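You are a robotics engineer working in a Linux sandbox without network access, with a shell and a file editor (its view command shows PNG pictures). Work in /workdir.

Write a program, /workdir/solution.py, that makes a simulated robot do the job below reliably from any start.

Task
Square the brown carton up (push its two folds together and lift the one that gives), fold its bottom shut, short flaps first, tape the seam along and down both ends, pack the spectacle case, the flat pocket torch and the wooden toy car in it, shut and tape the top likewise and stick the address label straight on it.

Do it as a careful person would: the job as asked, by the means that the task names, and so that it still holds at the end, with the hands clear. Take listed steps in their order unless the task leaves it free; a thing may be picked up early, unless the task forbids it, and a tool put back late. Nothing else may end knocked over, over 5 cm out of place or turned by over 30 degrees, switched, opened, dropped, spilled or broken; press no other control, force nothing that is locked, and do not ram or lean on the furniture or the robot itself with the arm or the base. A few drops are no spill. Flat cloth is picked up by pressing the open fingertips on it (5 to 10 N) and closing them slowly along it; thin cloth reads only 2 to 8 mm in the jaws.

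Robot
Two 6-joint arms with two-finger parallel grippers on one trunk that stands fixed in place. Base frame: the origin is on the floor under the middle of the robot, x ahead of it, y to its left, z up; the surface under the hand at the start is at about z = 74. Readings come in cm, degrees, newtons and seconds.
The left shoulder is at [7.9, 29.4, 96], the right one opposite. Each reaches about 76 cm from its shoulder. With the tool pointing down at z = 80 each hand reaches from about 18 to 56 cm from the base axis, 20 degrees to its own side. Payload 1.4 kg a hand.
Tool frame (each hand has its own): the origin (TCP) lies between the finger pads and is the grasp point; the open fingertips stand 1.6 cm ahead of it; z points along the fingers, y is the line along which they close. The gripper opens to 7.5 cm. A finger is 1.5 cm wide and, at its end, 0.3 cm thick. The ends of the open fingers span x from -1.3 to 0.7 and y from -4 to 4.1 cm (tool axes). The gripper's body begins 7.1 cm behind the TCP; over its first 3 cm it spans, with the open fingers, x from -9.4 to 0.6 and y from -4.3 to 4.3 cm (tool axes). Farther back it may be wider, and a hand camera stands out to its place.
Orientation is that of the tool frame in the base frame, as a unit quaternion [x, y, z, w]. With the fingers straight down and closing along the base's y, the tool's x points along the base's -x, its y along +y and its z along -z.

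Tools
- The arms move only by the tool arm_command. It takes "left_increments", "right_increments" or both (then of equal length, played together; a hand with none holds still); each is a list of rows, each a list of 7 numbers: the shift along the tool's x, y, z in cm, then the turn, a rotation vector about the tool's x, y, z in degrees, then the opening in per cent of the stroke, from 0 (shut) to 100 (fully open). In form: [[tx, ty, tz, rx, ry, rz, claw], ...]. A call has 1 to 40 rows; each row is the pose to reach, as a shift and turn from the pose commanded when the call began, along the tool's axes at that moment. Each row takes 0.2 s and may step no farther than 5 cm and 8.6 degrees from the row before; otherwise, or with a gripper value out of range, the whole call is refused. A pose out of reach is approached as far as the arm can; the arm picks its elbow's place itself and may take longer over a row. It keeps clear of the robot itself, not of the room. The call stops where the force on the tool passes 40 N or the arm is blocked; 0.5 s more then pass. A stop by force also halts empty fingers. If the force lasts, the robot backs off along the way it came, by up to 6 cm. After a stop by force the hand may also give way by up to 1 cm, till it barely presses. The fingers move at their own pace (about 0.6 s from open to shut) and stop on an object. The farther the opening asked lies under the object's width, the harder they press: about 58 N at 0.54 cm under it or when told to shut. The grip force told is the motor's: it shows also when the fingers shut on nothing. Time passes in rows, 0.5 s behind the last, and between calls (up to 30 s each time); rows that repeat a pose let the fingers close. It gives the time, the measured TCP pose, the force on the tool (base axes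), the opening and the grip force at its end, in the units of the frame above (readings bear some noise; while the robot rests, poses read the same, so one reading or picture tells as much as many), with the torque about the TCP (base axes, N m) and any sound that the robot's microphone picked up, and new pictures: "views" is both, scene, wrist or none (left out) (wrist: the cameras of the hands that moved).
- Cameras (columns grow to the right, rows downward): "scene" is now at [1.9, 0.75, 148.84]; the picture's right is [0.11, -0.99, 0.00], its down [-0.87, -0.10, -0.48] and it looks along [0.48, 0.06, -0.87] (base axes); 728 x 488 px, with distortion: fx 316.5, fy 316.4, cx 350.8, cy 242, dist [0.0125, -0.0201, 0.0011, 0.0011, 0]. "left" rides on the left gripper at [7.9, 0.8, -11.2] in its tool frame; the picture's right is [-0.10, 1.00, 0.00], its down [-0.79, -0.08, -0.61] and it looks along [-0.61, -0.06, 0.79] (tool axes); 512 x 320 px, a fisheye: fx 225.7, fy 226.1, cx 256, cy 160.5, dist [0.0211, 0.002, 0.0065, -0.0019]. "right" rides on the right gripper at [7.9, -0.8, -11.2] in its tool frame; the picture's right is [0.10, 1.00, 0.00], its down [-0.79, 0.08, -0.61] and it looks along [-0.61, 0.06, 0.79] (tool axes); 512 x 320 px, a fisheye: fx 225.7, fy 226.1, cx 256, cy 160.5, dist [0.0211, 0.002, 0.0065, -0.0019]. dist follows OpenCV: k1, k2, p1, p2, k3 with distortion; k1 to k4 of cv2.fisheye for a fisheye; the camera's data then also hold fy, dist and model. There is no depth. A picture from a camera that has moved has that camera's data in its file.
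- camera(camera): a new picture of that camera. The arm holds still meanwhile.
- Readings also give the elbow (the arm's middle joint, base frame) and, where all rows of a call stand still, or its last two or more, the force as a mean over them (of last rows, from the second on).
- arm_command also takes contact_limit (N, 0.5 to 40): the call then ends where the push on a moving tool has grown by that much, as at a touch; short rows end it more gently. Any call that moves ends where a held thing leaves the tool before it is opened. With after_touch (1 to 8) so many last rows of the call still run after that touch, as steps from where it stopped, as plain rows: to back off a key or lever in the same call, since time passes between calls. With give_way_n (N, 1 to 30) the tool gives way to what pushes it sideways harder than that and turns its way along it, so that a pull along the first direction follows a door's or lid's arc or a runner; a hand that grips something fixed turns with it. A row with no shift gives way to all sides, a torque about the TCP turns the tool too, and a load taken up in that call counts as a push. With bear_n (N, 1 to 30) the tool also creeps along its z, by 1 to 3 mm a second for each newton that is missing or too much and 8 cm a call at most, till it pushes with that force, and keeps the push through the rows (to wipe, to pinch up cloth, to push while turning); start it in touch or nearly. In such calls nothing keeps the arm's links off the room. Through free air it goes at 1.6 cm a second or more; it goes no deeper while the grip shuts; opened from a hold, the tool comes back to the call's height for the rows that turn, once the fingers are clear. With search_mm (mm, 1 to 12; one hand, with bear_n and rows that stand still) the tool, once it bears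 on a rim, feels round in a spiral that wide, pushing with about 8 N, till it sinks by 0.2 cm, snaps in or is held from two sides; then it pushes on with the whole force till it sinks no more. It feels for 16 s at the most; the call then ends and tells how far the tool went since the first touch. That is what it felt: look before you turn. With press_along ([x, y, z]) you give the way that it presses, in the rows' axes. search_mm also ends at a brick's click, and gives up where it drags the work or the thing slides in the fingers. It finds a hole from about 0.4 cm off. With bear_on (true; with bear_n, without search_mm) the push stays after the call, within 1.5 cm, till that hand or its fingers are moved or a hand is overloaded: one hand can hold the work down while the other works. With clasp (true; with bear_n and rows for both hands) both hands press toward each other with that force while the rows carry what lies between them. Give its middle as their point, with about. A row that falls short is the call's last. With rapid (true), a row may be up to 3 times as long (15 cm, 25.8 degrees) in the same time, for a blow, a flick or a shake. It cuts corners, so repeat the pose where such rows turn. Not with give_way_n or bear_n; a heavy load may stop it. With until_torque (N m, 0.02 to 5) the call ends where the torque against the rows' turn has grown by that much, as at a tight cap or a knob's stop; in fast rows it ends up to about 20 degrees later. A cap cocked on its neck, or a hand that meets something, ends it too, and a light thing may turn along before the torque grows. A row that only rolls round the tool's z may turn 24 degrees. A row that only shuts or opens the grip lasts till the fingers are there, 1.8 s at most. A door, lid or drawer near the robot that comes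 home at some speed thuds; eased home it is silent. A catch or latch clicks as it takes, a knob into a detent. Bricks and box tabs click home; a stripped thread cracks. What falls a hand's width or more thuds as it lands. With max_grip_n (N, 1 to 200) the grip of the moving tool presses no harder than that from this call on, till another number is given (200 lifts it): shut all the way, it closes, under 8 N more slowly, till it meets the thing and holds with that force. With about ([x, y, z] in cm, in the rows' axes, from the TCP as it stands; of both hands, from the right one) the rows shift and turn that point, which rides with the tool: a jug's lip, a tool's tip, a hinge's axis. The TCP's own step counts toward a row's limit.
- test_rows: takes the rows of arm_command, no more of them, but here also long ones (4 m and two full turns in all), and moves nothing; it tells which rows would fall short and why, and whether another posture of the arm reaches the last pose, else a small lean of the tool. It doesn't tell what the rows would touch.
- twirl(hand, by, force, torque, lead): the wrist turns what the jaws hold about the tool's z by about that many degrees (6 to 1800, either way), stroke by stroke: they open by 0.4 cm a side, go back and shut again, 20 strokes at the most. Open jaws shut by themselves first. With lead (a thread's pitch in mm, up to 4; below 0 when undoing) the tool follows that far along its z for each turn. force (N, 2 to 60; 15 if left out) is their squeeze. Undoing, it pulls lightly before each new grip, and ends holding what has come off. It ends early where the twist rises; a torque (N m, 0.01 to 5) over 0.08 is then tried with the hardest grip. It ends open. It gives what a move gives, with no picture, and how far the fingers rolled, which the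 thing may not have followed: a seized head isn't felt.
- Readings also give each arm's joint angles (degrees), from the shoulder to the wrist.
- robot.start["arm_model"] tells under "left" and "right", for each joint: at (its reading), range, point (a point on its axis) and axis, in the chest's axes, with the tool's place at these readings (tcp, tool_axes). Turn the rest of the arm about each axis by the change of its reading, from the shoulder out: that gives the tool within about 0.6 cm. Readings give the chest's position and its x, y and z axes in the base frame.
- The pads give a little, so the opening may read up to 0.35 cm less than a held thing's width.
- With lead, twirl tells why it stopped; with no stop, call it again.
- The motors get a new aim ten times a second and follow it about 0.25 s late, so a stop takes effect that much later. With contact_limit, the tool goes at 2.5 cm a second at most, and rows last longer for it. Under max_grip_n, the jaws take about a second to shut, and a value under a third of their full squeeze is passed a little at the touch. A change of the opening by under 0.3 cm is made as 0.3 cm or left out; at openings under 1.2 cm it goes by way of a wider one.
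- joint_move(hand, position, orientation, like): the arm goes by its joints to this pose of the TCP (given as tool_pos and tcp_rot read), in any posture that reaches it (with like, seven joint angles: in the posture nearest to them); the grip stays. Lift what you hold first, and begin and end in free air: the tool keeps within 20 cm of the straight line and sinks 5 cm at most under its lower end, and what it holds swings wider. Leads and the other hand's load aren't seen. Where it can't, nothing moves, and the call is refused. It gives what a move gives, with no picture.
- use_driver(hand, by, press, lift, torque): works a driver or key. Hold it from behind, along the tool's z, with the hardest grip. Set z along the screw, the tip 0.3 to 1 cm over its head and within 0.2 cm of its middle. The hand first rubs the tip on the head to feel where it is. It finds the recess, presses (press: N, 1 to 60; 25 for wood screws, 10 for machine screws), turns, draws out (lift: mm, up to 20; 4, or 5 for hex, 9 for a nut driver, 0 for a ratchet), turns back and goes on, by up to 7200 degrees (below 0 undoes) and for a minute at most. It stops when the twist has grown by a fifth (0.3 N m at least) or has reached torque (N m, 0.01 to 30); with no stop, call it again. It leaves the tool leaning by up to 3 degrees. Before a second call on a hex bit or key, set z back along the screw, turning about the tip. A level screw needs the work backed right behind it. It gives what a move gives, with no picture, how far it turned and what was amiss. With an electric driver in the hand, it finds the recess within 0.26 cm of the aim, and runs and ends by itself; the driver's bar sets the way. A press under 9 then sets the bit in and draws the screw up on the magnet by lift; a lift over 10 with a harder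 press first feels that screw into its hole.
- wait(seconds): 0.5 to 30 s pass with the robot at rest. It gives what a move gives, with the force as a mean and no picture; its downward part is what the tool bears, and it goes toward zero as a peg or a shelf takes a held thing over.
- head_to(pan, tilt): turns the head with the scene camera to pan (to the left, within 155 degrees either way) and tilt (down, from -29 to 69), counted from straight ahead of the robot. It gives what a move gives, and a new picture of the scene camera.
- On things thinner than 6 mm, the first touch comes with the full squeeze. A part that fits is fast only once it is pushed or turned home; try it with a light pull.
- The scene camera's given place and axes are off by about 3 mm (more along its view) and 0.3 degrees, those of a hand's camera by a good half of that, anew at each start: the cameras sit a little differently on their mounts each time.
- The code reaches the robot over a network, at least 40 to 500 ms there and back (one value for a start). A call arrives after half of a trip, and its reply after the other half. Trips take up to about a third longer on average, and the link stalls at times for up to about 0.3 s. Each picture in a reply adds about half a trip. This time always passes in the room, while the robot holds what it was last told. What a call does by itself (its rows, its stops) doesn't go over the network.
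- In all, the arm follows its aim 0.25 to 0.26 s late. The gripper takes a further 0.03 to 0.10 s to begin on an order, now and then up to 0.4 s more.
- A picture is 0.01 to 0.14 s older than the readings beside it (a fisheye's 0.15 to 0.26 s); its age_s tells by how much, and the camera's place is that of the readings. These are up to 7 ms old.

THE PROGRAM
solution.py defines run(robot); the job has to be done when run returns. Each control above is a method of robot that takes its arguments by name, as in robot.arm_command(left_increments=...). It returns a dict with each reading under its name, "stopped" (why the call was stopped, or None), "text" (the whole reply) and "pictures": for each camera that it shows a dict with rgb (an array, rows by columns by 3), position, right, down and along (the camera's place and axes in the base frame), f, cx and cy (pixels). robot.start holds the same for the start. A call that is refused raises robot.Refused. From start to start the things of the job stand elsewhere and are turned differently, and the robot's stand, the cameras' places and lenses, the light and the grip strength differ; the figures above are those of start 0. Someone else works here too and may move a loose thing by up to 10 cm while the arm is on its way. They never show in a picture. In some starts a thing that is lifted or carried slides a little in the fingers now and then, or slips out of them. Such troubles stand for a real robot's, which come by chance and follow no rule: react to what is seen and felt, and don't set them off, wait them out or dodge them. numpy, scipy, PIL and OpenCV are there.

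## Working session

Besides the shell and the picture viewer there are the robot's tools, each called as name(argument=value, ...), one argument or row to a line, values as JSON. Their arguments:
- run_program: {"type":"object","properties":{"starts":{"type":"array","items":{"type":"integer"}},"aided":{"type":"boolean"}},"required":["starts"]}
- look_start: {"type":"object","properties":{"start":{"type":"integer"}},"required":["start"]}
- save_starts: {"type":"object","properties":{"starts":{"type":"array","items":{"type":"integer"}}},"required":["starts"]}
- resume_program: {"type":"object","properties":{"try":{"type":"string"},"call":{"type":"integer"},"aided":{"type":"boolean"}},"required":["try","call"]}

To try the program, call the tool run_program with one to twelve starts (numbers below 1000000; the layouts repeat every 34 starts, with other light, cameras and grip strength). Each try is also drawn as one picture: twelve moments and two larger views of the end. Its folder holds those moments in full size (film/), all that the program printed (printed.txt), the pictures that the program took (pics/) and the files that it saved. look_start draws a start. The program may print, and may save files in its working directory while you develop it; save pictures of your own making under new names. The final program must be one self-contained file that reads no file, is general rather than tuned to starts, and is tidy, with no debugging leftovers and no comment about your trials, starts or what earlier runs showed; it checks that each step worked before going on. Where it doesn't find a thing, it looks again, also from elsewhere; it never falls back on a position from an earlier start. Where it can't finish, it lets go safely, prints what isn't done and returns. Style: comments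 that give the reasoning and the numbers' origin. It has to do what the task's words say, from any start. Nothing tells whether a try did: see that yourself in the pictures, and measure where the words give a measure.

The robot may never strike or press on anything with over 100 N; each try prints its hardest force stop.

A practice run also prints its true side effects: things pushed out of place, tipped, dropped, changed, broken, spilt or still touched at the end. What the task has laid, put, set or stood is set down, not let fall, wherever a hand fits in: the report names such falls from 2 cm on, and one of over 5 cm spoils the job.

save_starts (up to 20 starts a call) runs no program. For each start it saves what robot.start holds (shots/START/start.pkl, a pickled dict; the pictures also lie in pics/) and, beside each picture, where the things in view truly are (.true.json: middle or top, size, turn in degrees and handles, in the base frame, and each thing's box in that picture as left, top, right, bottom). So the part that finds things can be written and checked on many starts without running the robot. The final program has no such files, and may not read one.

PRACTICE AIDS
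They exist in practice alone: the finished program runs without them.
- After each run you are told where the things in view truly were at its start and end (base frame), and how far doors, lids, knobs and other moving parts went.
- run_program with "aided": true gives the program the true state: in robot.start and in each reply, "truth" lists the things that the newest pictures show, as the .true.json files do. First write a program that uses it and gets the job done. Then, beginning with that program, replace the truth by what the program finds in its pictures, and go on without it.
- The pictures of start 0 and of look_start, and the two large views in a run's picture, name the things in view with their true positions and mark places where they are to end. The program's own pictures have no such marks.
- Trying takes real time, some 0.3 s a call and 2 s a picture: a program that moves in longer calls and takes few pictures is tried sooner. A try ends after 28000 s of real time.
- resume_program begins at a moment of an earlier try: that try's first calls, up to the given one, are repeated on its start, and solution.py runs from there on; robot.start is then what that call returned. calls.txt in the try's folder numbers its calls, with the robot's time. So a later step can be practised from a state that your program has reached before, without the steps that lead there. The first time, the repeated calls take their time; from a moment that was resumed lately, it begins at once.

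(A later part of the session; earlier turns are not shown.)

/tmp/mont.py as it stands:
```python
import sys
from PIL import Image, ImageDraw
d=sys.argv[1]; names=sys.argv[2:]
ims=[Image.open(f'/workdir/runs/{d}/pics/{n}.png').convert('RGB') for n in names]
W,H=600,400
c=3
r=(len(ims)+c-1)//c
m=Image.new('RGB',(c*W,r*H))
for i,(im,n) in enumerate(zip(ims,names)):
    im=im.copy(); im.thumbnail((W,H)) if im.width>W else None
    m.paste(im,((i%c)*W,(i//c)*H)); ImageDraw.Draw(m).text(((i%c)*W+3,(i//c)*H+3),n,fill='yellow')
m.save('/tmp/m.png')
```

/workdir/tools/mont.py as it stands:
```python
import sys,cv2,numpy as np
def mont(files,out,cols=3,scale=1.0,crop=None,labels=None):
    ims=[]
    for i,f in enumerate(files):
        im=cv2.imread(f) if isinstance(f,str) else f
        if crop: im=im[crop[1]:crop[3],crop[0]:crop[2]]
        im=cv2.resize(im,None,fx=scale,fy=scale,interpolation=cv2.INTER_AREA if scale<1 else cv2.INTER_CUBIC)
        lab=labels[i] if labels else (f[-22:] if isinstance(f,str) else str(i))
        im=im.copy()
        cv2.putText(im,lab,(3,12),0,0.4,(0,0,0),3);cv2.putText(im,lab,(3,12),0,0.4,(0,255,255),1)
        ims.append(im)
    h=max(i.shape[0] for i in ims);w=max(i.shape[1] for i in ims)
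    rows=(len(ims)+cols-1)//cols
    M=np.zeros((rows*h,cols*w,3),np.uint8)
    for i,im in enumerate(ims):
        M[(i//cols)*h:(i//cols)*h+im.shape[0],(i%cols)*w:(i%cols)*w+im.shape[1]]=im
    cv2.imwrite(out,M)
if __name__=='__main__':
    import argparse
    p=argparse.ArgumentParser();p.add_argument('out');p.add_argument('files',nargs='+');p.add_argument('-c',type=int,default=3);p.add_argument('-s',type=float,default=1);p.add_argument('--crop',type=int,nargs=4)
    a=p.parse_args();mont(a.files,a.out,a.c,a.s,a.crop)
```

```bash
cd /workdir && sed -n 1,470p src/steps3.py
```

```text
# ---------------------------------------------------------------- forming the carton
# Angle of the short walls and the squeeze (N) at it, which falls as the walls get a lever. Past 100 degrees a wall
# would meet the left hand.
SQUEEZE = [(2, 24), (4, 24), (7, 23), (15, 16), (22, 12), (35, 8), (50, 6), (70, 4), (90, 4), (102, 4)]
SPRUNG = 45  # about where the walls spring back to
OUTWARD = {"left": -1, "right": 1}


def on_its_side(flat, shear):
    """The flat carton with its short walls raised, on the long wall that was under."""
    right = flat[:3, 0]
    T = pose(flat[:3, 3] + (cos(shear) - 1) * WIDTH / 2 * right, frame(cross(right, Z), x=right))
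    return Carton(T, shear).resting()


def at_fold(hand, flat, slope, angle=2, force=0.0, outside=0.0, height=0.7):
    """The closed finger ends against a fold, pressing toward the other one. The right fold rises with the angle.

    The hand's slope is its tilt away from the carton, its lean toward the robot, a half turn or none, and how much nearer
    to the robot than the fold's middle it is. A leaning hand rolls, so that the lowest corner of its finger ends leads.
    """
    tilt, lean, roll, nearer = slope
    out = OUTWARD[hand] * flat[:3, 0]
    middle = flat[:3, 3] - nearer * flat[:3, 1] + height * Z
    p = middle + ((LENGTH + WIDTH) / 2 + outside) * out
    push = -force * cos(angle / 2) * out
    if hand == "right":
        p = p + WIDTH * (out * (cos(angle) - cos(2)) + Z * (sin(angle) - sin(2)))
        push = force * unit(middle - (LENGTH + WIDTH) / 2 * out - p)
    else:
        p = p + np.clip(angle - 50, 0, 40) / 80 * Z
        tilt += max(0, angle - 100 + 0.75 * (90 - 2 * tilt)) * 0.4
    R = frame(-Z * cos(tilt) - out * sin(tilt), x=-flat[:3, 1]) @ rot(Z, roll + OUTWARD[hand] * min(lean, 20))
    return loaded(hand, tip_at(p, rot(flat[:3, 0], lean) @ R), (push, p))


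def hardest(hand, flat, slope):
    """The hardest squeeze that a hand can give. The robot takes an arm for blocked if a joint lags by over 22 degrees."""
    resting, pressing = (solve(hand, at_fold(hand, flat, slope, 2, force))[0] for force in (0, 20))
    return 20 * 19.5 / np.abs(pressing - resting).max()


def folds_plan(job, stages, skip=()):
    """Slopes with which both hands can follow the carton through stages of its flat place, the angle and the force.

    If they only slide it, the hands may stand more upright, and they may be at the flaps' edges too.
    """
    def way(hand, tilt, lean, roll, nearer):
        slope = tilt, lean, roll, nearer
        if lean and roll or opens and hardest(hand, stages[0][0], slope) < 25:
            return None
        if all(solve(hand, at_fold(hand, flat, slope, *stage))[1] > 2 for flat, *stage in stages):
            beside = at_fold(hand, stages[0][0], slope, outside=2.8)
            return [shifted(beside, HOVER * Z), beside] + [at_fold(hand, flat, slope, angle) for flat, angle, _ in stages]

    def cost(tilt, lean, roll, nearer):
        # At a lean of 50 degrees the hand's camera is as low as the finger ends.
        return 0.04 * abs(tilt - tilts[0]) + 0.015 * lean + 0.06 * max(0, lean - 40) + 0.3 * nearer / places[-1]

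    opens = stages[-1][1] > 2
    tilts, places = ((28, 20, 36), (0, 3)) if opens else ((15, 25, 35), (0, 5, 10))
    best = Plan(-99.0, None, None)
    for nearer in places:
        if best.score < 0.8:
            plan = job.choose_both(way, [tilts, range(0, 51, 10), (0, 180), [nearer]], opening=0, enough=2.0, cost=cost,
                                   skip=["carton", *skip])
            best = max(best, plan, key=lambda entry: entry.score)
    return best


def feel_table(job, plan):
    """Brings the finger ends down beside the folds and gives the height that they read on the table."""
    flat = job.places["carton"]
    for hand in HANDS:
        job.opening[hand] = 0
        job.travel(hand, shifted(plan.way[hand][0], Z))
    sight = job.look()
    if not job.review(sight) or not job.find("carton", sight) or differ(job.places["carton"], flat, 1.2, 4):
        raise Missed("something has moved")
    job.put("carton", flat)
    # The finger ends can be 2 cm higher or lower than they read.
    job.glide(**{h: [job.ahead(h, shifted(plan.way[h][1], 1.8 * Z))] for h in HANDS}, step=1)
    felt = {h: tip[2] - TABLE for h, tip in job.feel(HANDS, -Z, farthest=5.2).items()}
    if max(felt.values()) > 2.6:
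        job.missed += [plan.way[h][1] for h in HANDS if felt[h] > 2.6]
        raise Missed("a hand does not get down to the table")
    return felt


class Squeeze:
    """Both hands on the folds of the flat carton.

    Pushed at its outer corners the carton is at dead centre, and only a push at the creases between the two layers opens
    it. These lie 0.35 and 0.9 cm over the table. So the hands' height is put right again and again as the wrists bend.
    """

    def __init__(self, job, plan, heights):
        self.job, self.slopes, self.flat, self.angle = job, plan.choice, job.places["carton"], 2
        felt = feel_table(job, plan)
        # A leaning hand that drags on the table digs in, so the hands keep above it till they have met the folds.
        job.glide(**{h: [shifted(job.aim[h], Z)] for h in HANDS})
        self.height = {h: felt[h] + max(above, 0.35) for h, above in zip(HANDS, heights)}
        self.outside, self.lift = dict.fromkeys(HANDS, 2.2), dict.fromkeys(HANDS, 0.3)
        self.level(0)
        # The joints' friction alone may hold the hands a centimetre back.
        touching = np.clip(self.slack() - 0.8, -2.0, -1.1)
        # The command for a push lies higher than the fold, so the hands must touch before they push. Each may be
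        # nearly 3 cm farther out than it reads.
        for outside in np.arange(1.9, -4, -0.45):
            self.outside = dict.fromkeys(HANDS, outside)
            self.level(0, 0.8)
            if self.slack() < touching:
                self.outside = {h: outside + self.behind(h) for h in HANDS}
                self.height = {h: felt[h] + above for h, above in zip(HANDS, heights)}
                return
        raise Stopped("the fingers do not meet the folds")

    def unloaded(self, hand):
        return apply(at_fold(hand, self.flat, self.slopes[hand], self.angle, 0, self.outside[hand], self.height[hand]), TIP)

    def behind(self, hand):
        return OUTWARD[hand] * self.flat[:3, 0] @ (self.job.tip(hand) - self.unloaded(hand))

    def slack(self):
        """How much nearer to each other the finger ends are than they should be."""
        return -sum(map(self.behind, HANDS))

    def follow(self, stages, **options):
        # Each newton bends the hand down by 0.013 cm more than it reads.
        self.job.glide(**{h: [at_fold(h, self.flat, self.slopes[h], angle, force, self.outside[h],
                                      self.height[h] + self.lift[h] + 0.013 * force) for angle, force in stages]
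                          for h in HANDS}, **options)
        self.angle = stages[-1][0]

    def level(self, force, share=1.0):
        self.follow([(self.angle, force)], step=0.7)
        for h in HANDS:
            self.lift[h] += np.clip(share * (self.unloaded(h)[2] + 0.013 * force - self.job.tip(h)[2]), -0.4, 0.4)

    def hold(self, force):
        self.level(force)
        if self.slack() > 1 + force / 12:
            raise Stopped("a finger has slid over its fold")

    def carry(self, goal, force, up):
        """Takes the carton to another place, so far above the table.

        The readings' errors change with the arms' posture, and the squeeze would fade with them. They do so slowly, whereas
        a finger slides off all at once, so a small change of the slack is made up for.
        """
        self.height, slack = {h: z + up for h, z in self.height.items()}, min(self.slack(), force / 12)
        for self.flat in [self.flat] * (up > 0) + slide_way(self.flat, goal):
            self.job.put("carton", self.flat)
            self.hold(force)
            drift = np.clip(self.slack() - slack, 0, 0.5)
            self.outside = {h: outside - drift / 2 for h, outside in self.outside.items()}
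        self.height = {h: z - up for h, z in self.height.items()}


def leave_folds(job, flat):
    """Outward and up. Far out, or next to the feeder, the hands come nearer as they rise."""
    def way(hand, out, nearer):
        return [shifted(job.at(hand), out * OUTWARD[hand] * flat[:3, 0] + up * (Z - nearer * X)) for up in (1.5, 4, 7)]

    job.glide(**{h: job.choose(h, partial(way, h), [(3, 1.5), (0, 0.3, 0.7)], lambda out, nearer: 0.5 * (3 - out) + nearer,
                               opening=0, skip=["carton"]).way for h in HANDS})


def slide_way(flat, goal, count=0):
    return [blend(flat, goal, t) for t in np.linspace(0, 1, count or 1 + steps(flat, goal, 2.5, 5))]


def sliding(flat, goal):
    return [(place, 2, 5) for place in slide_way(flat, goal, 4)]


def opening(flat, goal):
    return ([(flat, *SQUEEZE[0])] + [(place, *SQUEEZE[3]) for place in slide_way(flat, goal, 3)]
            + [(goal, *stage) for stage in SQUEEZE[6::3]] + [(goal, 80, 4), (goal, SPRUNG, 0)])


def slide_carton(job, goal):
    """Slides the flat carton between the finger ends, which just clear the table."""
    plan = feasible(folds_plan(job, sliding(job.places["carton"], goal)), "slide the carton")
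    squeeze = Squeeze(job, plan, (0.35, 0.6))
    squeeze.carry(goal, 3.5, 0)
    squeeze.level(0)


def drag_carton(job, goal):
    """Where the folds are out of reach, both hands slide the flat carton by pressing on it: their pads hold better than
    the table does."""
    flat = job.places["carton"]

    def way(hand, along, across, pitch):
        spots = [apply(T, [OUTWARD[hand] * along, across, 1.2]) for T in slide_way(flat, goal, 5)]
        poses = [pointing(p, pitch, bearing(spots[2] - BASE[hand])) for p in spots]
        return [shifted(poses[0], HOVER * Z), *poses]

    ways = feasible(job.choose_both(way, [(13, 9, 5), (0, -4, 4, 9), (90, 75, 60, 50)], opening=0, enough=2.0, skip=["carton"],
                                    cost=lambda along, across, pitch: 0.04 * (abs(across) - along + 13) + 0.005 * (90 - pitch)),
                    "drag the carton").way
    for hand in HANDS:
        job.opening[hand] = 0
        job.travel(hand, ways[hand][0])
    job.glide(**{h: [job.ahead(h, shifted(ways[h][1], 1.8 * Z))] for h in HANDS}, step=1)
    job.feel(HANDS, -Z, 8, farthest=5.2)
    job.glide(**{h: [shifted(job.aim[h], (T - ways[h][1])[:3, 3]) for T in ways[h][2:]] for h in HANDS}, step=0.7, hold=2)
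    job.glide(**{h: [shifted(job.at(h), (HOVER + 1) * Z)] for h in HANDS})
    job.put("carton", goal)


def easy_place(job):
    """The nearest free place for the flat carton among those in front of the robot, where both hands reach its folds."""
    def worth(T):
        return min(1.5, room(filled(KINDS["carton"].blocks(T)), job.others("carton"))) - gap(T, job.places["carton"])[0] / 10

    return max((lying(*place) for place in itertools.product(range(35, 48, 3), (-18, -23, -28), (-110, -100, -90))), key=worth)


def open_carton(job, goal, height, harder):
    """Squeezes the two folds together and lifts the right one on its arc. Once the folds have opened a little they are
    grooves that hold the finger ends, and the carton can be carried by them to where it is wanted next."""
    flat = job.places["carton"]
    squeeze = Squeeze(job, feasible(folds_plan(job, opening(flat, goal)), "reach the carton's folds"), (0.15, height))
    limit = min(31, *[hardest(hand, flat, slope) for hand, slope in squeeze.slopes.items()])
    stages = [(angle, min(limit, force * harder)) for angle, force in SQUEEZE]
    for share in (0.3, 0.55, 0.8, 1):
        squeeze.hold(share * stages[0][1])
    squeeze.follow(stages[:4], step=1)
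    if differ(flat, goal, 1, 3):
        squeeze.carry(goal, stages[3][1], 1.0)
    squeeze.follow(stages[3:7], step=1)
    # At 50 degrees, a carton that has come up flat keeps the hands 3.7 cm farther apart.
    if squeeze.slack() < -1.5:
        return squeeze.follow([(35, 6), (20, 6), (7, 6), (2, 5), (2, 0)], step=1)
    squeeze.follow(SQUEEZE[7:], step=1)
    job.call("wait", seconds=8)
    squeeze.follow([(90, 3), (75, 2)], step=1.5)
    # The wall may come to rest early, so the right finger leaves the arc before it could bear down on it.
    for stage in (60, 1), (SPRUNG, 0):
        squeeze.outside["right"] += 1.2
        squeeze.follow([stage], step=1.5, contact_limit=15)


def choose_places(job):
    """Where to leave the opened carton for standing it up, and whether to slide it there before opening it.

    The nearer it has to lie to the robot, the more it must be turned to the left hand, which takes it by a flap.
    The loose things are taken to be away, and the room that all this takes is reserved.
    """
    def goals():
        yield flat
        grid = [lying(x, y, yaw) for x, y, yaw in itertools.product(range(35, 51, 3), range(-42, -1, 4), range(-130, -69, 10))
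                if yaw < -100 + 4 * (x - 39)]
        good = lying(48, -20, -85), lying(41, -30, -120)
        yield from sorted(grid, key=lambda T: min((0.6 * vec(*gap(T, flat)) + gap(T, G)) @ vec(1, 0.3) for G in good))
        # In a tight spot, the best place of the grid is improved by small steps.
        for step in [sign * step for step in np.diag([1, 2, 4]) for sign in (1, -1)] * 3:
            if best[1] is not None and best[0] < 0:
                yield lying(*vec(*best[1][:2, 3], bearing(best[1][:3, 0])) + step)

    flat, fixed, best = job.places["carton"], job.others("carton", *LOOSE), (-99, None)
    for goal in goals():
        free = 2 if goal is flat else room(filled(KINDS["carton"].blocks(goal)), fixed)
        if free < max(0.3, best[0] + 0.7):
            continue
        cartons = carton_way(job, on_its_side(goal, SPRUNG), LOOSE)
        stand = stand_plan(job, cartons, LOOSE)
        for slide in (False, True)[:1 + (goal is not flat)]:
            score, ways = min(free - 0.7, stand.score + 0.5), [("left", stand.way)]
            for stages in [opening(goal, goal), sliding(flat, goal)] if slide else [opening(flat, goal)]:
                if score > best[0]:
                    plan = folds_plan(job, stages, LOOSE)
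                    score, ways = min(score, plan.score + 1 - 0.6 * slide), ways + list((plan.way or {}).items())
            if score > best[0]:
                best = (score, goal, slide, cartons, ways)
            if best[0] > 0.8:
                break
        if best[0] > 0.8:
            break
    if best[1] is None:
        raise Failed("found no place to open the carton")
    _, goal, slide, cartons, ways = best
    swept = [KINDS["carton"].blocks(T) for T in slide_way(flat, goal)] + [carton.blocks() for carton in cartons]
    job.reserve(np.vstack([*map(filled, swept), *(b for hand, way in ways for b in job.shapes(hand, way, 0))]))
    return goal, slide


def has_opened(job):
    """Looks whether the carton is a lying tube or still flat."""
    flat = job.places["carton"]
    if job.see_carton(on_its_side(flat, 25), shear=23) and job.carton.shear > 18:
        return True
    job.put("carton", flat)
    job.search("carton")
    return False


def square_up(job):
    """If the carton stays flat, the right hand meets its fold higher next time and squeezes harder. If it slides over the
    fold, it meets it lower. The two steps differ, so that no height comes twice."""
    height, harder, planned_for = 1.1, 1.1, None
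    for _ in range(16):
        if planned_for is None or differ(job.places["carton"], planned_for, 1, 3):
            planned_for, (goal, slide) = job.places["carton"], choose_places(job)
        if make_room(job):
            continue
        try:
            if slide:
                slide_carton(job, goal)
            else:
                open_carton(job, goal, height, harder)
                height, harder = height + 0.11, min(1.3, harder + 0.1)
        except Missed:
            job.search("carton", *LOOSE)
            continue
        except NoWay:
            drag_carton(job, easy_place(job))
            job.search("carton")
            continue
        except Stopped:
            height = max(0.7, height - 0.15)
        leave_folds(job, job.places["carton"])
        if has_opened(job):
            return job.reserve()
    raise Failed("the carton did not open")


def see_again(job, shear=0, tilt=0):
    if not job.see_carton(job.carton, shear, tilt):
        raise Failed("lost sight of the carton")
    return job.carton


def still_there(job, shear=0):
    before = job.carton
    return not differ(see_again(job, shear).T, before.T, 1.5, 5)


def again_if_missed(step):
    """Repeats a step if the carton turns out to be elsewhere before the hand has done anything to it."""
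    def repeated(job, *args):
        for _ in range(4):
            try:
                return step(job, *args)
            except Missed:
                pass
        return step(job, *args)
    return repeated


def arrive(job, hand, opening, way, shear=0):
    """Brings a hand to the beginning of a way. The last centimetres are in line with it, as far as there is room, for the
    fingers' wide sides hang lower than their ends."""
    job.opening[hand] = opening
    back = unit(way[0][:3, 3] - way[1][:3, 3])
    rate = partial(job.rate, hand, opening=opening, skip=["carton"], work=[job.walls], mates=[job.body(other(hand))])
    leads = [shifted(way[0], by * back) for by in (6, 4.5, 3, 1.5, 0)]
    job.travel(hand, next(T for T in leads if rate([T]) >= min(1.5, rate(leads[-1:]))))
    job.move(hand, way[0], step=2)
    if not still_there(job, shear):
        raise Missed("the carton does not stay in place")


def grasp_flap(job, hand, opening, way, shear=0):
    """The way's second pose has the jaws round the flap. They shut halfway before they follow the rest of it.

    The fingers may be nearly 3 cm from their reading, so that one lands on the flap's edge or both end over it. After a
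    miss they go deeper step by step, and in turn to either side.
    """
    planned, tries = way[-1], len(job.missed)
    inward = way[1][:3, 1] * np.sign(way[1][:3, 1] @ (job.carton.middle - way[1][:3, 3]))
    deeper = unit(way[1][:3, 3] - way[0][:3, 3])
    way = [shifted(T, (0, 1.8, -1.8)[tries % 3] * inward + 0.7 * (tries % 5) * deeper) for T in way]
    arrive(job, hand, opening, way, shear)
    around, *rest = [job.ahead(hand, T) for T in way[1:]]
    job.move(hand, around, step=1.5)
    if rest:
        job.jaws(hand, opening / 2)
        job.move(hand, *rest, step=1.5)
    job.jaws(hand, 0)
    for _ in range(2):
        if job.width(hand) > 1:
            # The hand is deeper than it reads, and a finger has caught the next flap too.
            job.jaws(hand, job.width(hand) + 0.8)
            job.move(hand, shifted(job.aim[hand], unit(way[0][:3, 3] - way[1][:3, 3])), step=1)
            job.jaws(hand, 0)
    if not job.pinching(hand):
        job.jaws(hand, opening)
        job.move(hand, *way[-2::-1])
        before = job.carton
        moved = see_again(job, 15 * before.soft).T @ inv(before.T)
        job.missed = [moved @ T for T in job.missed + [planned]]
        raise Missed("cannot get hold of a flap")
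    job.missed.clear()


def pinch(along, slant, flip, reach=5.8):
    """The hand on a flap, in the flap's frame. With a slant of 90 it comes along the crease."""
    return pose([along, 0, reach], frame(vec(sin(slant), 0, -cos(slant)), y=flip * Y))


def at_bench(job, carton, shear):
    """The carton on the bench. However it is sheared, its far wall is in the same place."""
    carton = carton.but(T=job.bench, shear=shear)
    return carton.moved((job.bench[:3, 1] - carton.across) * WIDTH / 2).resting()


def carton_way(job, start, skip=()):
    """Poses of the carton from lying to standing on the bench, on the way that keeps farthest from other things."""
    goal = at_bench(job, start, start.shear)
    yaw = wrap(bearing(goal.seam) - bearing(start.seam))
    upright = pose(start.middle, goal.moved(yaw=-yaw).T[:3, :3])

    def way(lift, late_shift, late_turn):
        found = []
        for t in np.linspace(0, 1, 9):
            carton = start.but(T=blend(start.T, upright, min(1, 1.15 * t)))
            carton = carton.moved((goal.middle - start.middle) * t ** late_shift, yaw * t ** late_turn)
            found.append(carton.resting(lift * min(1, 5 * t, 4 * (1 - t))))
        return found

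    best = (-99, None)
    for choice in itertools.product((3, 5.5), (0.6, 1, 2), (0.6, 1, 2)):
        cartons = way(*choice)
        free = room(np.vstack([filled(c.blocks()) for c in cartons[1:-1]]), job.others("carton", *skip) + TRUNK)
        best = max(best, (free, cartons), key=lambda entry: entry[0])
        if free > 1.5:
            break
    return best[1]


def stand_plan(job, cartons, skip=()):
    """The flap bends outward as far as the hand must point down to take it, and keeps a third of that bend. For packing,
    that is room for the wrist.

    The lower finger keeps a centimetre more from the short flap beside it: rising under that, it would shear the tube flat.
    """
    start = cartons[0]

    def way(bend, along, slant, reach):
        grip = pinch(along, slant, -1, reach)
        held = [c.hinge(1, -bend * max(0.35, 1 - i / 3)) @ grip for i, c in enumerate(cartons)]
        level = pose((start.hinge(1, 0) @ grip)[:3, 3], held[0][:3, :3])
        # The tilted jaws have the lower finger farther out, and that is the one that must not miss the flap.
        return [shifted(level, (10.8 - reach) * start.axis), shifted(level, -2.5 * sin(bend) * start.axis), held[0]] + held

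    beside = [Block(start.hinge(2) @ pose(FLAP / 2 * Z), (WIDTH, CARD + 2, FLAP + 2))]
    work = [start.blocks() + beside] * 2 + [start.blocks(held=1) + beside] * 2 + [c.blocks(held=1) for c in cartons[1:]]
    return job.choose("left", way, [range(5, 36, 10), range(1, 8), range(-75, -29, 5), (6.2, 7)], work=work,
                      opening=[OPEN, OPEN, 4] + [1] * len(cartons), skip=["carton", *skip], enough=2.0,
                      cost=lambda bend, along, slant, reach: 0.02 * (bend if start.lower else 25 - min(bend, 25))
                      + 0.08 * max(0, bend - 25) + 0.03 * along + reach - 6.2)


@again_if_missed
def stand_up(job):
    """Takes the lying carton by its upper long flap and stands it on the bench. The left hand keeps hold."""
    if job.carton.axis[2] > 0.5:
        return
    # The way that keeps farthest from the loose things may be out of reach. Room has been made for the other one.
    ways = [carton_way(job, job.carton, skip) for skip in ((), LOOSE)]
    cartons, plan = max(((way, stand_plan(job, way)) for way in ways), key=lambda entry: min(-1, entry[1].score))
    grasp_flap(job, "left", OPEN, feasible(plan, "stand the carton up").way[:3], 6 * (job.carton.lower is not None))
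    try:
        job.move("left", *plan.way[4:], step=1.5, turn=4, hold=1)
    except Stopped:
```

```bash
cd /workdir && sed -n 470,690p src/steps3.py
```

```text
    except Stopped:
        # It has come to lie or to stand somewhere on its way.
        job.blocks["carton"] += cartons[-1].hull()
        job.jaws("left", 3.5)
        job.back_off("left")
        job.park(*HANDS)
        guesses = cartons[0], cartons[-1], cartons[-1].moved(yaw=-25), cartons[0].moved(yaw=25)
        if not job.carton.soft:
            see_which(job, *guesses)
        elif not any(job.see_carton(guess, 15) for guess in guesses):
            raise Failed("lost sight of the carton")
        raise Missed("the carton slips out of the fingers")
    # If the pinch is nearer to the flap's edge than meant, the hand now bears on the carton.
    job.move("left", shifted(job.aim["left"], max(0, (job.at("left") - job.aim["left"])[2, 3]) * Z))
    job.put_carton(cartons[-1].folded(1, -0.35 * plan.choice[0]))


LONG_FLAP = {"left": 1, "right": 3}  # the far one and the near one
TIPPED = 4  # a crease is stiffer than the carton is heavy, so one pinch holds it about so many degrees off upright
SPREAD = -38  # a long flap that is bent out so far springs back to about -17 degrees


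def off_flap(job, hand, k):
    """Opens a pinch and leaves over the flap's edge."""
    job.jaws(hand, 3.5)
    job.move(hand, shifted(job.aim[hand], 5.5 * job.carton.hinge(k)[:3, 2]))


@again_if_missed
def take_long_flap(job, hand, cartons):
    """A hand takes its long flap from above, on its own half, with a grip that it can keep through these poses of the
    carton. If the other hand holds its flap, it is taken to go along."""
    k, mate, cartons = LONG_FLAP[hand], other(hand), [job.carton] * 2 + cartons
    mates = job.pinching(mate) and job.shapes(mate, holding(job, mate, cartons))

    def way(*choice):
        held = [c.hinge(k) @ pinch(*choice) for c in cartons]
        return [shifted(held[0], 5 * Z)] + held[1:]

    plan = feasible(job.choose(hand, way, [(4, 6, 8), range(-75, 46, 15), (1, -1)], skip=["carton"], mates=mates,
                               opening=[OPEN] * 2 + [2] * (len(cartons) - 2), work=[c.blocks() for c in cartons],
                               cost=lambda along, slant, flip: 0.1 * (8 - along) + 0.01 * abs(slant + 15)), "take a long flap")
    grasp_flap(job, hand, OPEN, plan.way[:2])


def holding(job, hand, cartons, k=None):
    """The poses of a hand that keeps its pinch on a long flap through these poses of the carton."""
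    k = k or LONG_FLAP[hand]
    return [carton.hinge(k) @ inv(job.carton.hinge(k)) @ job.aim[hand] for carton in cartons]


def take_both_flaps(job, cartons):
    """The left hand keeps the pinch that it has, if that will do."""
    if job.pinching("left") and job.rate("left", holding(job, "left", cartons), 1, ["carton"]) < 0:
        take_long_flap(job, "right", cartons[:0])
        off_flap(job, "left", 1)
    for hand in HANDS:
        if not job.pinching(hand):
            take_long_flap(job, hand, cartons)


def lead_by_flaps(job, cartons, **options):
    job.glide(**{hand: holding(job, hand, cartons) for hand in HANDS}, step=1, **options)
    job.put_carton(cartons[-1])


def off_both_flaps(job):
    for hand, k in LONG_FLAP.items():
        off_flap(job, hand, k)
    job.park("left")


def steer(job, hand, shear=0, tilt=0):
    """Slides the held carton back to the bench: each pinch turns it by the few degrees that the hand is off."""
    seen = see_again(job, shear, tilt)
    goal = at_bench(job, seen, seen.shear)
    job.move(hand, goal.T @ inv(seen.T) @ job.aim[hand], step=1, turn=3)
    job.put_carton(goal)


def on_wall(carton, out, point, pitch, inward, roll):
    """The closed finger ends at that point of the wall that faces out. With inward at 90 degrees they would be square to it."""
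    along = np.abs(cross(Z, out))
    R = frame(cos(inward) * (cos(pitch) * along - sin(pitch) * Z) - sin(inward) * out, x=-out) @ rot(Z, roll)
    return carton.T @ tip_at(point + out * (vec(LENGTH, WIDTH, 0) / 2 + 0.9), R)


def squeezing(hand, T, push):
    return loaded(hand, T, (push, apply(T, TIP)))


def choose_clasp(job, way, rolls, cost, **rating):
    slopes = [range(0, 91, 15), (25, 30, 35, 45, 55, 65, 75), rolls]
    return job.choose_both(way, slopes, cost=cost, opening=0, enough=2.0, **rating)


def carry_clasped(job, ways, force):
    """Takes the carton between the finger ends along ways that begin and end clear of it. Tells whether it was still there.

    A stiff hand's push changes by all its size within the error of its place, so the squeeze is put right by its reading.
    """
    def inward(hand, i):
        return unit(apply(ways[other(hand)][i], TIP) - apply(ways[hand][i], TIP))

    def command(hand, i, push, nearer):
        return shifted(squeezing(hand, ways[hand][i], push * inward(hand, i)), nearer * inward(hand, i))

    def squeeze(*stages, hold=0):
        job.glide(**{h: [command(h, *stage) for stage in stages] for h in HANDS}, step=0.7, hold=hold)
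        return -np.mean([job.force(h) @ inward(h, 1) for h in HANDS])

    for hand in HANDS:
        job.opening[hand] = 0
        job.travel(hand, ways[hand][0])
    if not still_there(job):
        return False
    give = np.mean([inward(h, 1) @ (apply(command(h, 1, force, 0), TIP) - apply(ways[h][1], TIP)) for h in HANDS]) / force
    free, nearer, last = squeeze((1, 0, -1.3), hold=2), 0.0, len(ways["left"]) - 2
    for _ in range(5):
        lacking = force + free - squeeze((1, force, nearer), hold=2)
        if TRACE: print("   clasp %.1f lacking %.1f nearer %.1f give %.2f" % (free, lacking, nearer, give))
        if lacking < force / 4:
            break
        nearer += np.clip(give * lacking, 0.25, 0.7)
    squeeze(*[(i, force, nearer) for i in range(2, last + 1)], (last, 0, 0))
    job.glide(**{hand: ways[hand][-1:] for hand in HANDS}, step=1.2)
    return True


def slide_plan(job, aim):
    """The hands take the carton by its ends, or by its long walls where it heads too far forward for that."""
    levels = [c.but(T=pose(c.middle, frame(Z, x=c.seam))) for c in (job.carton, aim)]

    def way(right, hand, *slope):
        out = OUTWARD[hand] * right
        T, there = [on_wall(level, out, 0 * Z, *slope) for level in levels]
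        there = tip_at(apply(there, TIP), T[:3, :3])
        before, after = [3 * level.T[:3, :3] @ out for level in levels]
        return [shifted(T, before), T, there, shifted(there, after + 2 * Z)]

    best = Plan(-99.0, None, None)
    for right in (X, -Y) if aim.axis[2] > 0.5 else (X,):
        if best.score < 0:
            plan = choose_clasp(job, partial(way, right), (0, 90, -90, 180), lambda pitch, inward, roll: 0.01 * (75 - inward),
                                work=[job.carton.blocks()] * 2 + [aim.blocks()] * 2, skip=["carton"])
            best = max(best, plan, key=lambda entry: entry.score)
    return best


def slide_to(job, place, shift, turn):
    """Slides the carton between two finger ends, unless it is within so many centimetres and degrees of the place.

    Where the hands cannot go all the way, a part of it brings the carton to where they can. It lines up with where the
    finger ends truly are, so a further try aims off by as much as the last one missed.
    """
    goal = aim = job.carton.but(T=place).resting()
    for _ in range(5):
        if not differ(job.carton.T, goal.T, shift, turn):
            return
        for share in (1, 0.6, 0.3):
            plan = slide_plan(job, aim.but(T=blend(job.carton.T, aim.T, share)))
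            if plan.score > -1.5:
                break
        else:
            return
        if carry_clasped(job, plan.way, 9):
            job.put_carton(goal.but(T=blend(job.carton.T, goal.T, share)))
            missed = wrap(bearing(job.carton.seam) - bearing(see_again(job).seam))
            aim = aim.moved(yaw=np.clip(missed, -8, 8) * (share == 1))


def lead_to_bench(job):
    take_long_flap(job, "left", [at_bench(job, job.carton, job.carton.shear)])
    steer(job, "left")
    off_flap(job, "left", 1)
    job.park("left")
    see_again(job, 8)


def to_bench(job, shift, turn):
    """A clasp would shear the soft tube, so that is led by a flap."""
    if not job.carton.soft:
        slide_to(job, job.bench, shift, turn)
    elif abs(job.carton.shear - 90) > 12:
        set_square(job)
    elif differ(job.carton.T, at_bench(job, job.carton, 90).T, shift + 1, turn + 3):
        lead_to_bench(job)


def set_square(job):
    """Shears the tube to square by its two long flaps: as far past it as it goes first, since the creases keep only two
    thirds of a bend."""
    if not job.pinching("left"):
        carton = see_again(job, 20)
        take_long_flap(job, "left", [at_bench(job, carton, shear) for shear in (carton.shear, 90, 133)])
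    steer(job, "left", 25, TIPPED)
    carton = see_again(job, 10)

    def stages(*shears):
        return [at_bench(job, carton, shear).moved(0.6 * Z - 5 * max(0, -cos(shear)) * job.bench[:3, 0]) for shear in shears]

    take_long_flap(job, "right", stages(carton.shear, 90, 133))
    lead_by_flaps(job, stages(*np.linspace(carton.shear, 133, 9)))
    job.call("wait", seconds=10)
    lead_by_flaps(job, stages(*range(120, 89, -10)) + [at_bench(job, carton, 90).folded(1, 0)], hold=2)
    off_both_flaps(job)
    if abs(see_again(job, 10).shear - 90) > 12:
        raise Failed("the carton does not stay square")


def spread_long_flaps(job):
    """Bends both long flaps outward, which makes room for the wrist's motor in packing. Pulled apart, they keep the
    carton from tipping."""
    def spread(share):
        return at_bench(job, job.carton, 90).folded(1, share * SPREAD).folded(3, share * SPREAD)

    take_both_flaps(job, [spread(0), spread(1)])
    lead_by_flaps(job, [spread(0.3), spread(0.65), spread(1)], turn=5, hold=8)
    lead_by_flaps(job, [spread(0.45)], turn=5)
    off_both_flaps(job)
    see_again(job)
```

```bash
cd /workdir && ls runs/104_start284/pics | grep png | tr '\n' ' '; echo; cat runs/104_start284/printed.txt; cut -c1-150 runs/104_start284/calls.txt | sed -n 60,170p | awk 'NR%3==0'; cat /tmp/t1.py | head -30
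```

```text
000_left.png 000_right.png 000_scene.png 004_scene.png 007_right.png 012_left.png 014_left.png 021_scene.png 032_scene.png 036_scene.png 078_scene.png 082_scene.png 085_left.png 093_scene.png 103_scene.png 106_scene.png 157_scene.png 160_scene.png 161_scene.png 162_scene.png 163_scene.png 164_scene.png 165_scene.png 166_scene.png 167_scene.png 
Trouble: found no way to stand the carton up
Trouble: found no way to stand the carton up
Trouble: found no way to stand the carton up
Trouble: found no way to stand the carton up
Trouble: found no way to stand the carton up
Not done: square the carton up; fold the bottom shut; tape the bottom; turn the carton over; pack the goods; fold the top shut; tape the top; stick the label on
62 109.8 s arm_command
65 117.7 s arm_command
68 149.9 s arm_command
71 152.6 s arm_command
74 157.4 s arm_command
77 165.1 s arm_command
80 168.7 s arm_command
83 172.4 s arm_command
86 182.4 s arm_command
89 187.8 s arm_command
92 190.5 s arm_command
95 193.1 s arm_command
98 195.8 s arm_command
101 198.4 s arm_command
104 201.3 s arm_command
107 203.9 s arm_command
110 206.7 s arm_command
113 211.4 s arm_command
116 215.8 s arm_command
119 219.5 s arm_command
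122 223.4 s arm_command
125 227.3 s arm_command
128 235.2 s arm_command
131 248.7 s arm_command
134 253.7 s camera
137 262.8 s camera
140 265.5 s camera
143 268.9 s camera
import json,sys,numpy as np
from PIL import Image
sys.path.insert(0,'/workdir')
from solution import *
def sight(d,n):
    j=json.load(open(f'/workdir/runs/{d}/pics/{n}.json')); j['rgb']=np.array(Image.open(f'/workdir/runs/{d}/pics/{n}.png').convert('RGB'))
    return Sight(j,table_colour(j['rgb']))
def show(T): return None if T is None else (T[:2,3].round(1).tolist(), round(bearing(T[:3,0])))
if __name__=='__main__':
  for n in '483_left 485_scene 487_left 494_left 496_scene 499_right 503_left 505_scene 507_left 512_right 515_left 520_right'.split():
    s=sight('097_start270',n); name='flat pocket torch'
    al=s.draw([prism(lying(61,3,0),circle(0,0,15),0,0)])>0
    own = ~grown(~grown(s.mask('blue') & al, 3), 3)
    print(n, [p.round(1) for p in s.blobs(own,TABLE+2,12)], [p.round(1) for p in s.blobs(own,TABLE+2,4)], show(find_good(name,s,al)))
```

```bash
cd /workdir && python3 /tmp/mont.py 104_start284 000_scene 082_scene 103_scene 106_scene 157_scene 160_scene; cp /tmp/m.png /tmp/m1.png; python3 /tmp/mont.py 104_start286 $(ls runs/104_start286/pics | grep png | sed 's/.png//' | awk -F_ '$1>=870 && $1<=905' | tr '\n' ' '); cp /tmp/m.png /tmp/m2.png; ls runs/104_start286/pics | grep png | awk -F_ '$1>=860' | tr '\n' ' '; cat runs/104_start286/printed.txt; sed -n 865,900p runs/104_start286/calls.txt; ls runs/104_start286
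```

```text
1001_right.png 1012_scene.png 864_scene.png 889_scene.png 890_scene.png 891_scene.png 893_scene.png 912_scene.png 913_scene.png 914_scene.png 916_scene.png 929_scene.png 932_scene.png 935_scene.png 936_scene.png 937_scene.png 938_scene.png 940_scene.png 950_scene.png 953_scene.png 956_scene.png 957_scene.png 958_scene.png 959_scene.png 961_scene.png 973_scene.png 976_scene.png 979_scene.png 980_scene.png 981_scene.png 982_scene.png 984_scene.png 993_scene.png 996_scene.png 999_scene.png Trouble: cannot get hold of the flat pocket torch
Trouble: a move was stopped in row 1 (left hand): the force on the tool passed its limit at 53 N (the readings are from after the stop); the commanded pose is now the measured one
Trouble: the label does not show on the carton
Trouble: the label does not show on the carton
Trouble: the label does not show on the carton
Trouble: the label does not show on the carton
Not done: stick the label on
865 1923.0 s arm_command
866 1923.8 s arm_command
867 1924.7 s arm_command
868 1925.6 s arm_command
869 1926.4 s arm_command
870 1927.3 s arm_command
871 1928.2 s arm_command
872 1929.0 s arm_command
873 1929.9 s arm_command
874 1930.8 s arm_command
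875 1931.7 s arm_command
876 1933.3 s arm_command
877 1934.6 s arm_command
878 1941.4 s arm_command
879 1942.3 s arm_command
880 1942.4 s camera
881 1942.8 s camera
882 1943.3 s camera
883 1948.6 s arm_command
884 1948.8 s camera
885 1949.8 s arm_command
886 1951.5 s arm_command
887 1952.3 s arm_command
888 1953.2 s arm_command
889 1954.1 s arm_command
890 1954.9 s arm_command
891 1955.8 s arm_command
892 1956.7 s arm_command
893 1958.4 s arm_command
894 1960.1 s arm_command
895 1962.6 s arm_command
896 1967.3 s arm_command
897 1967.5 s camera
898 1969.4 s arm_command
899 1971.0 s arm_command
900 1971.2 s camera
calls.txt
film
film.png
pics
printed.txt
solution.py
```

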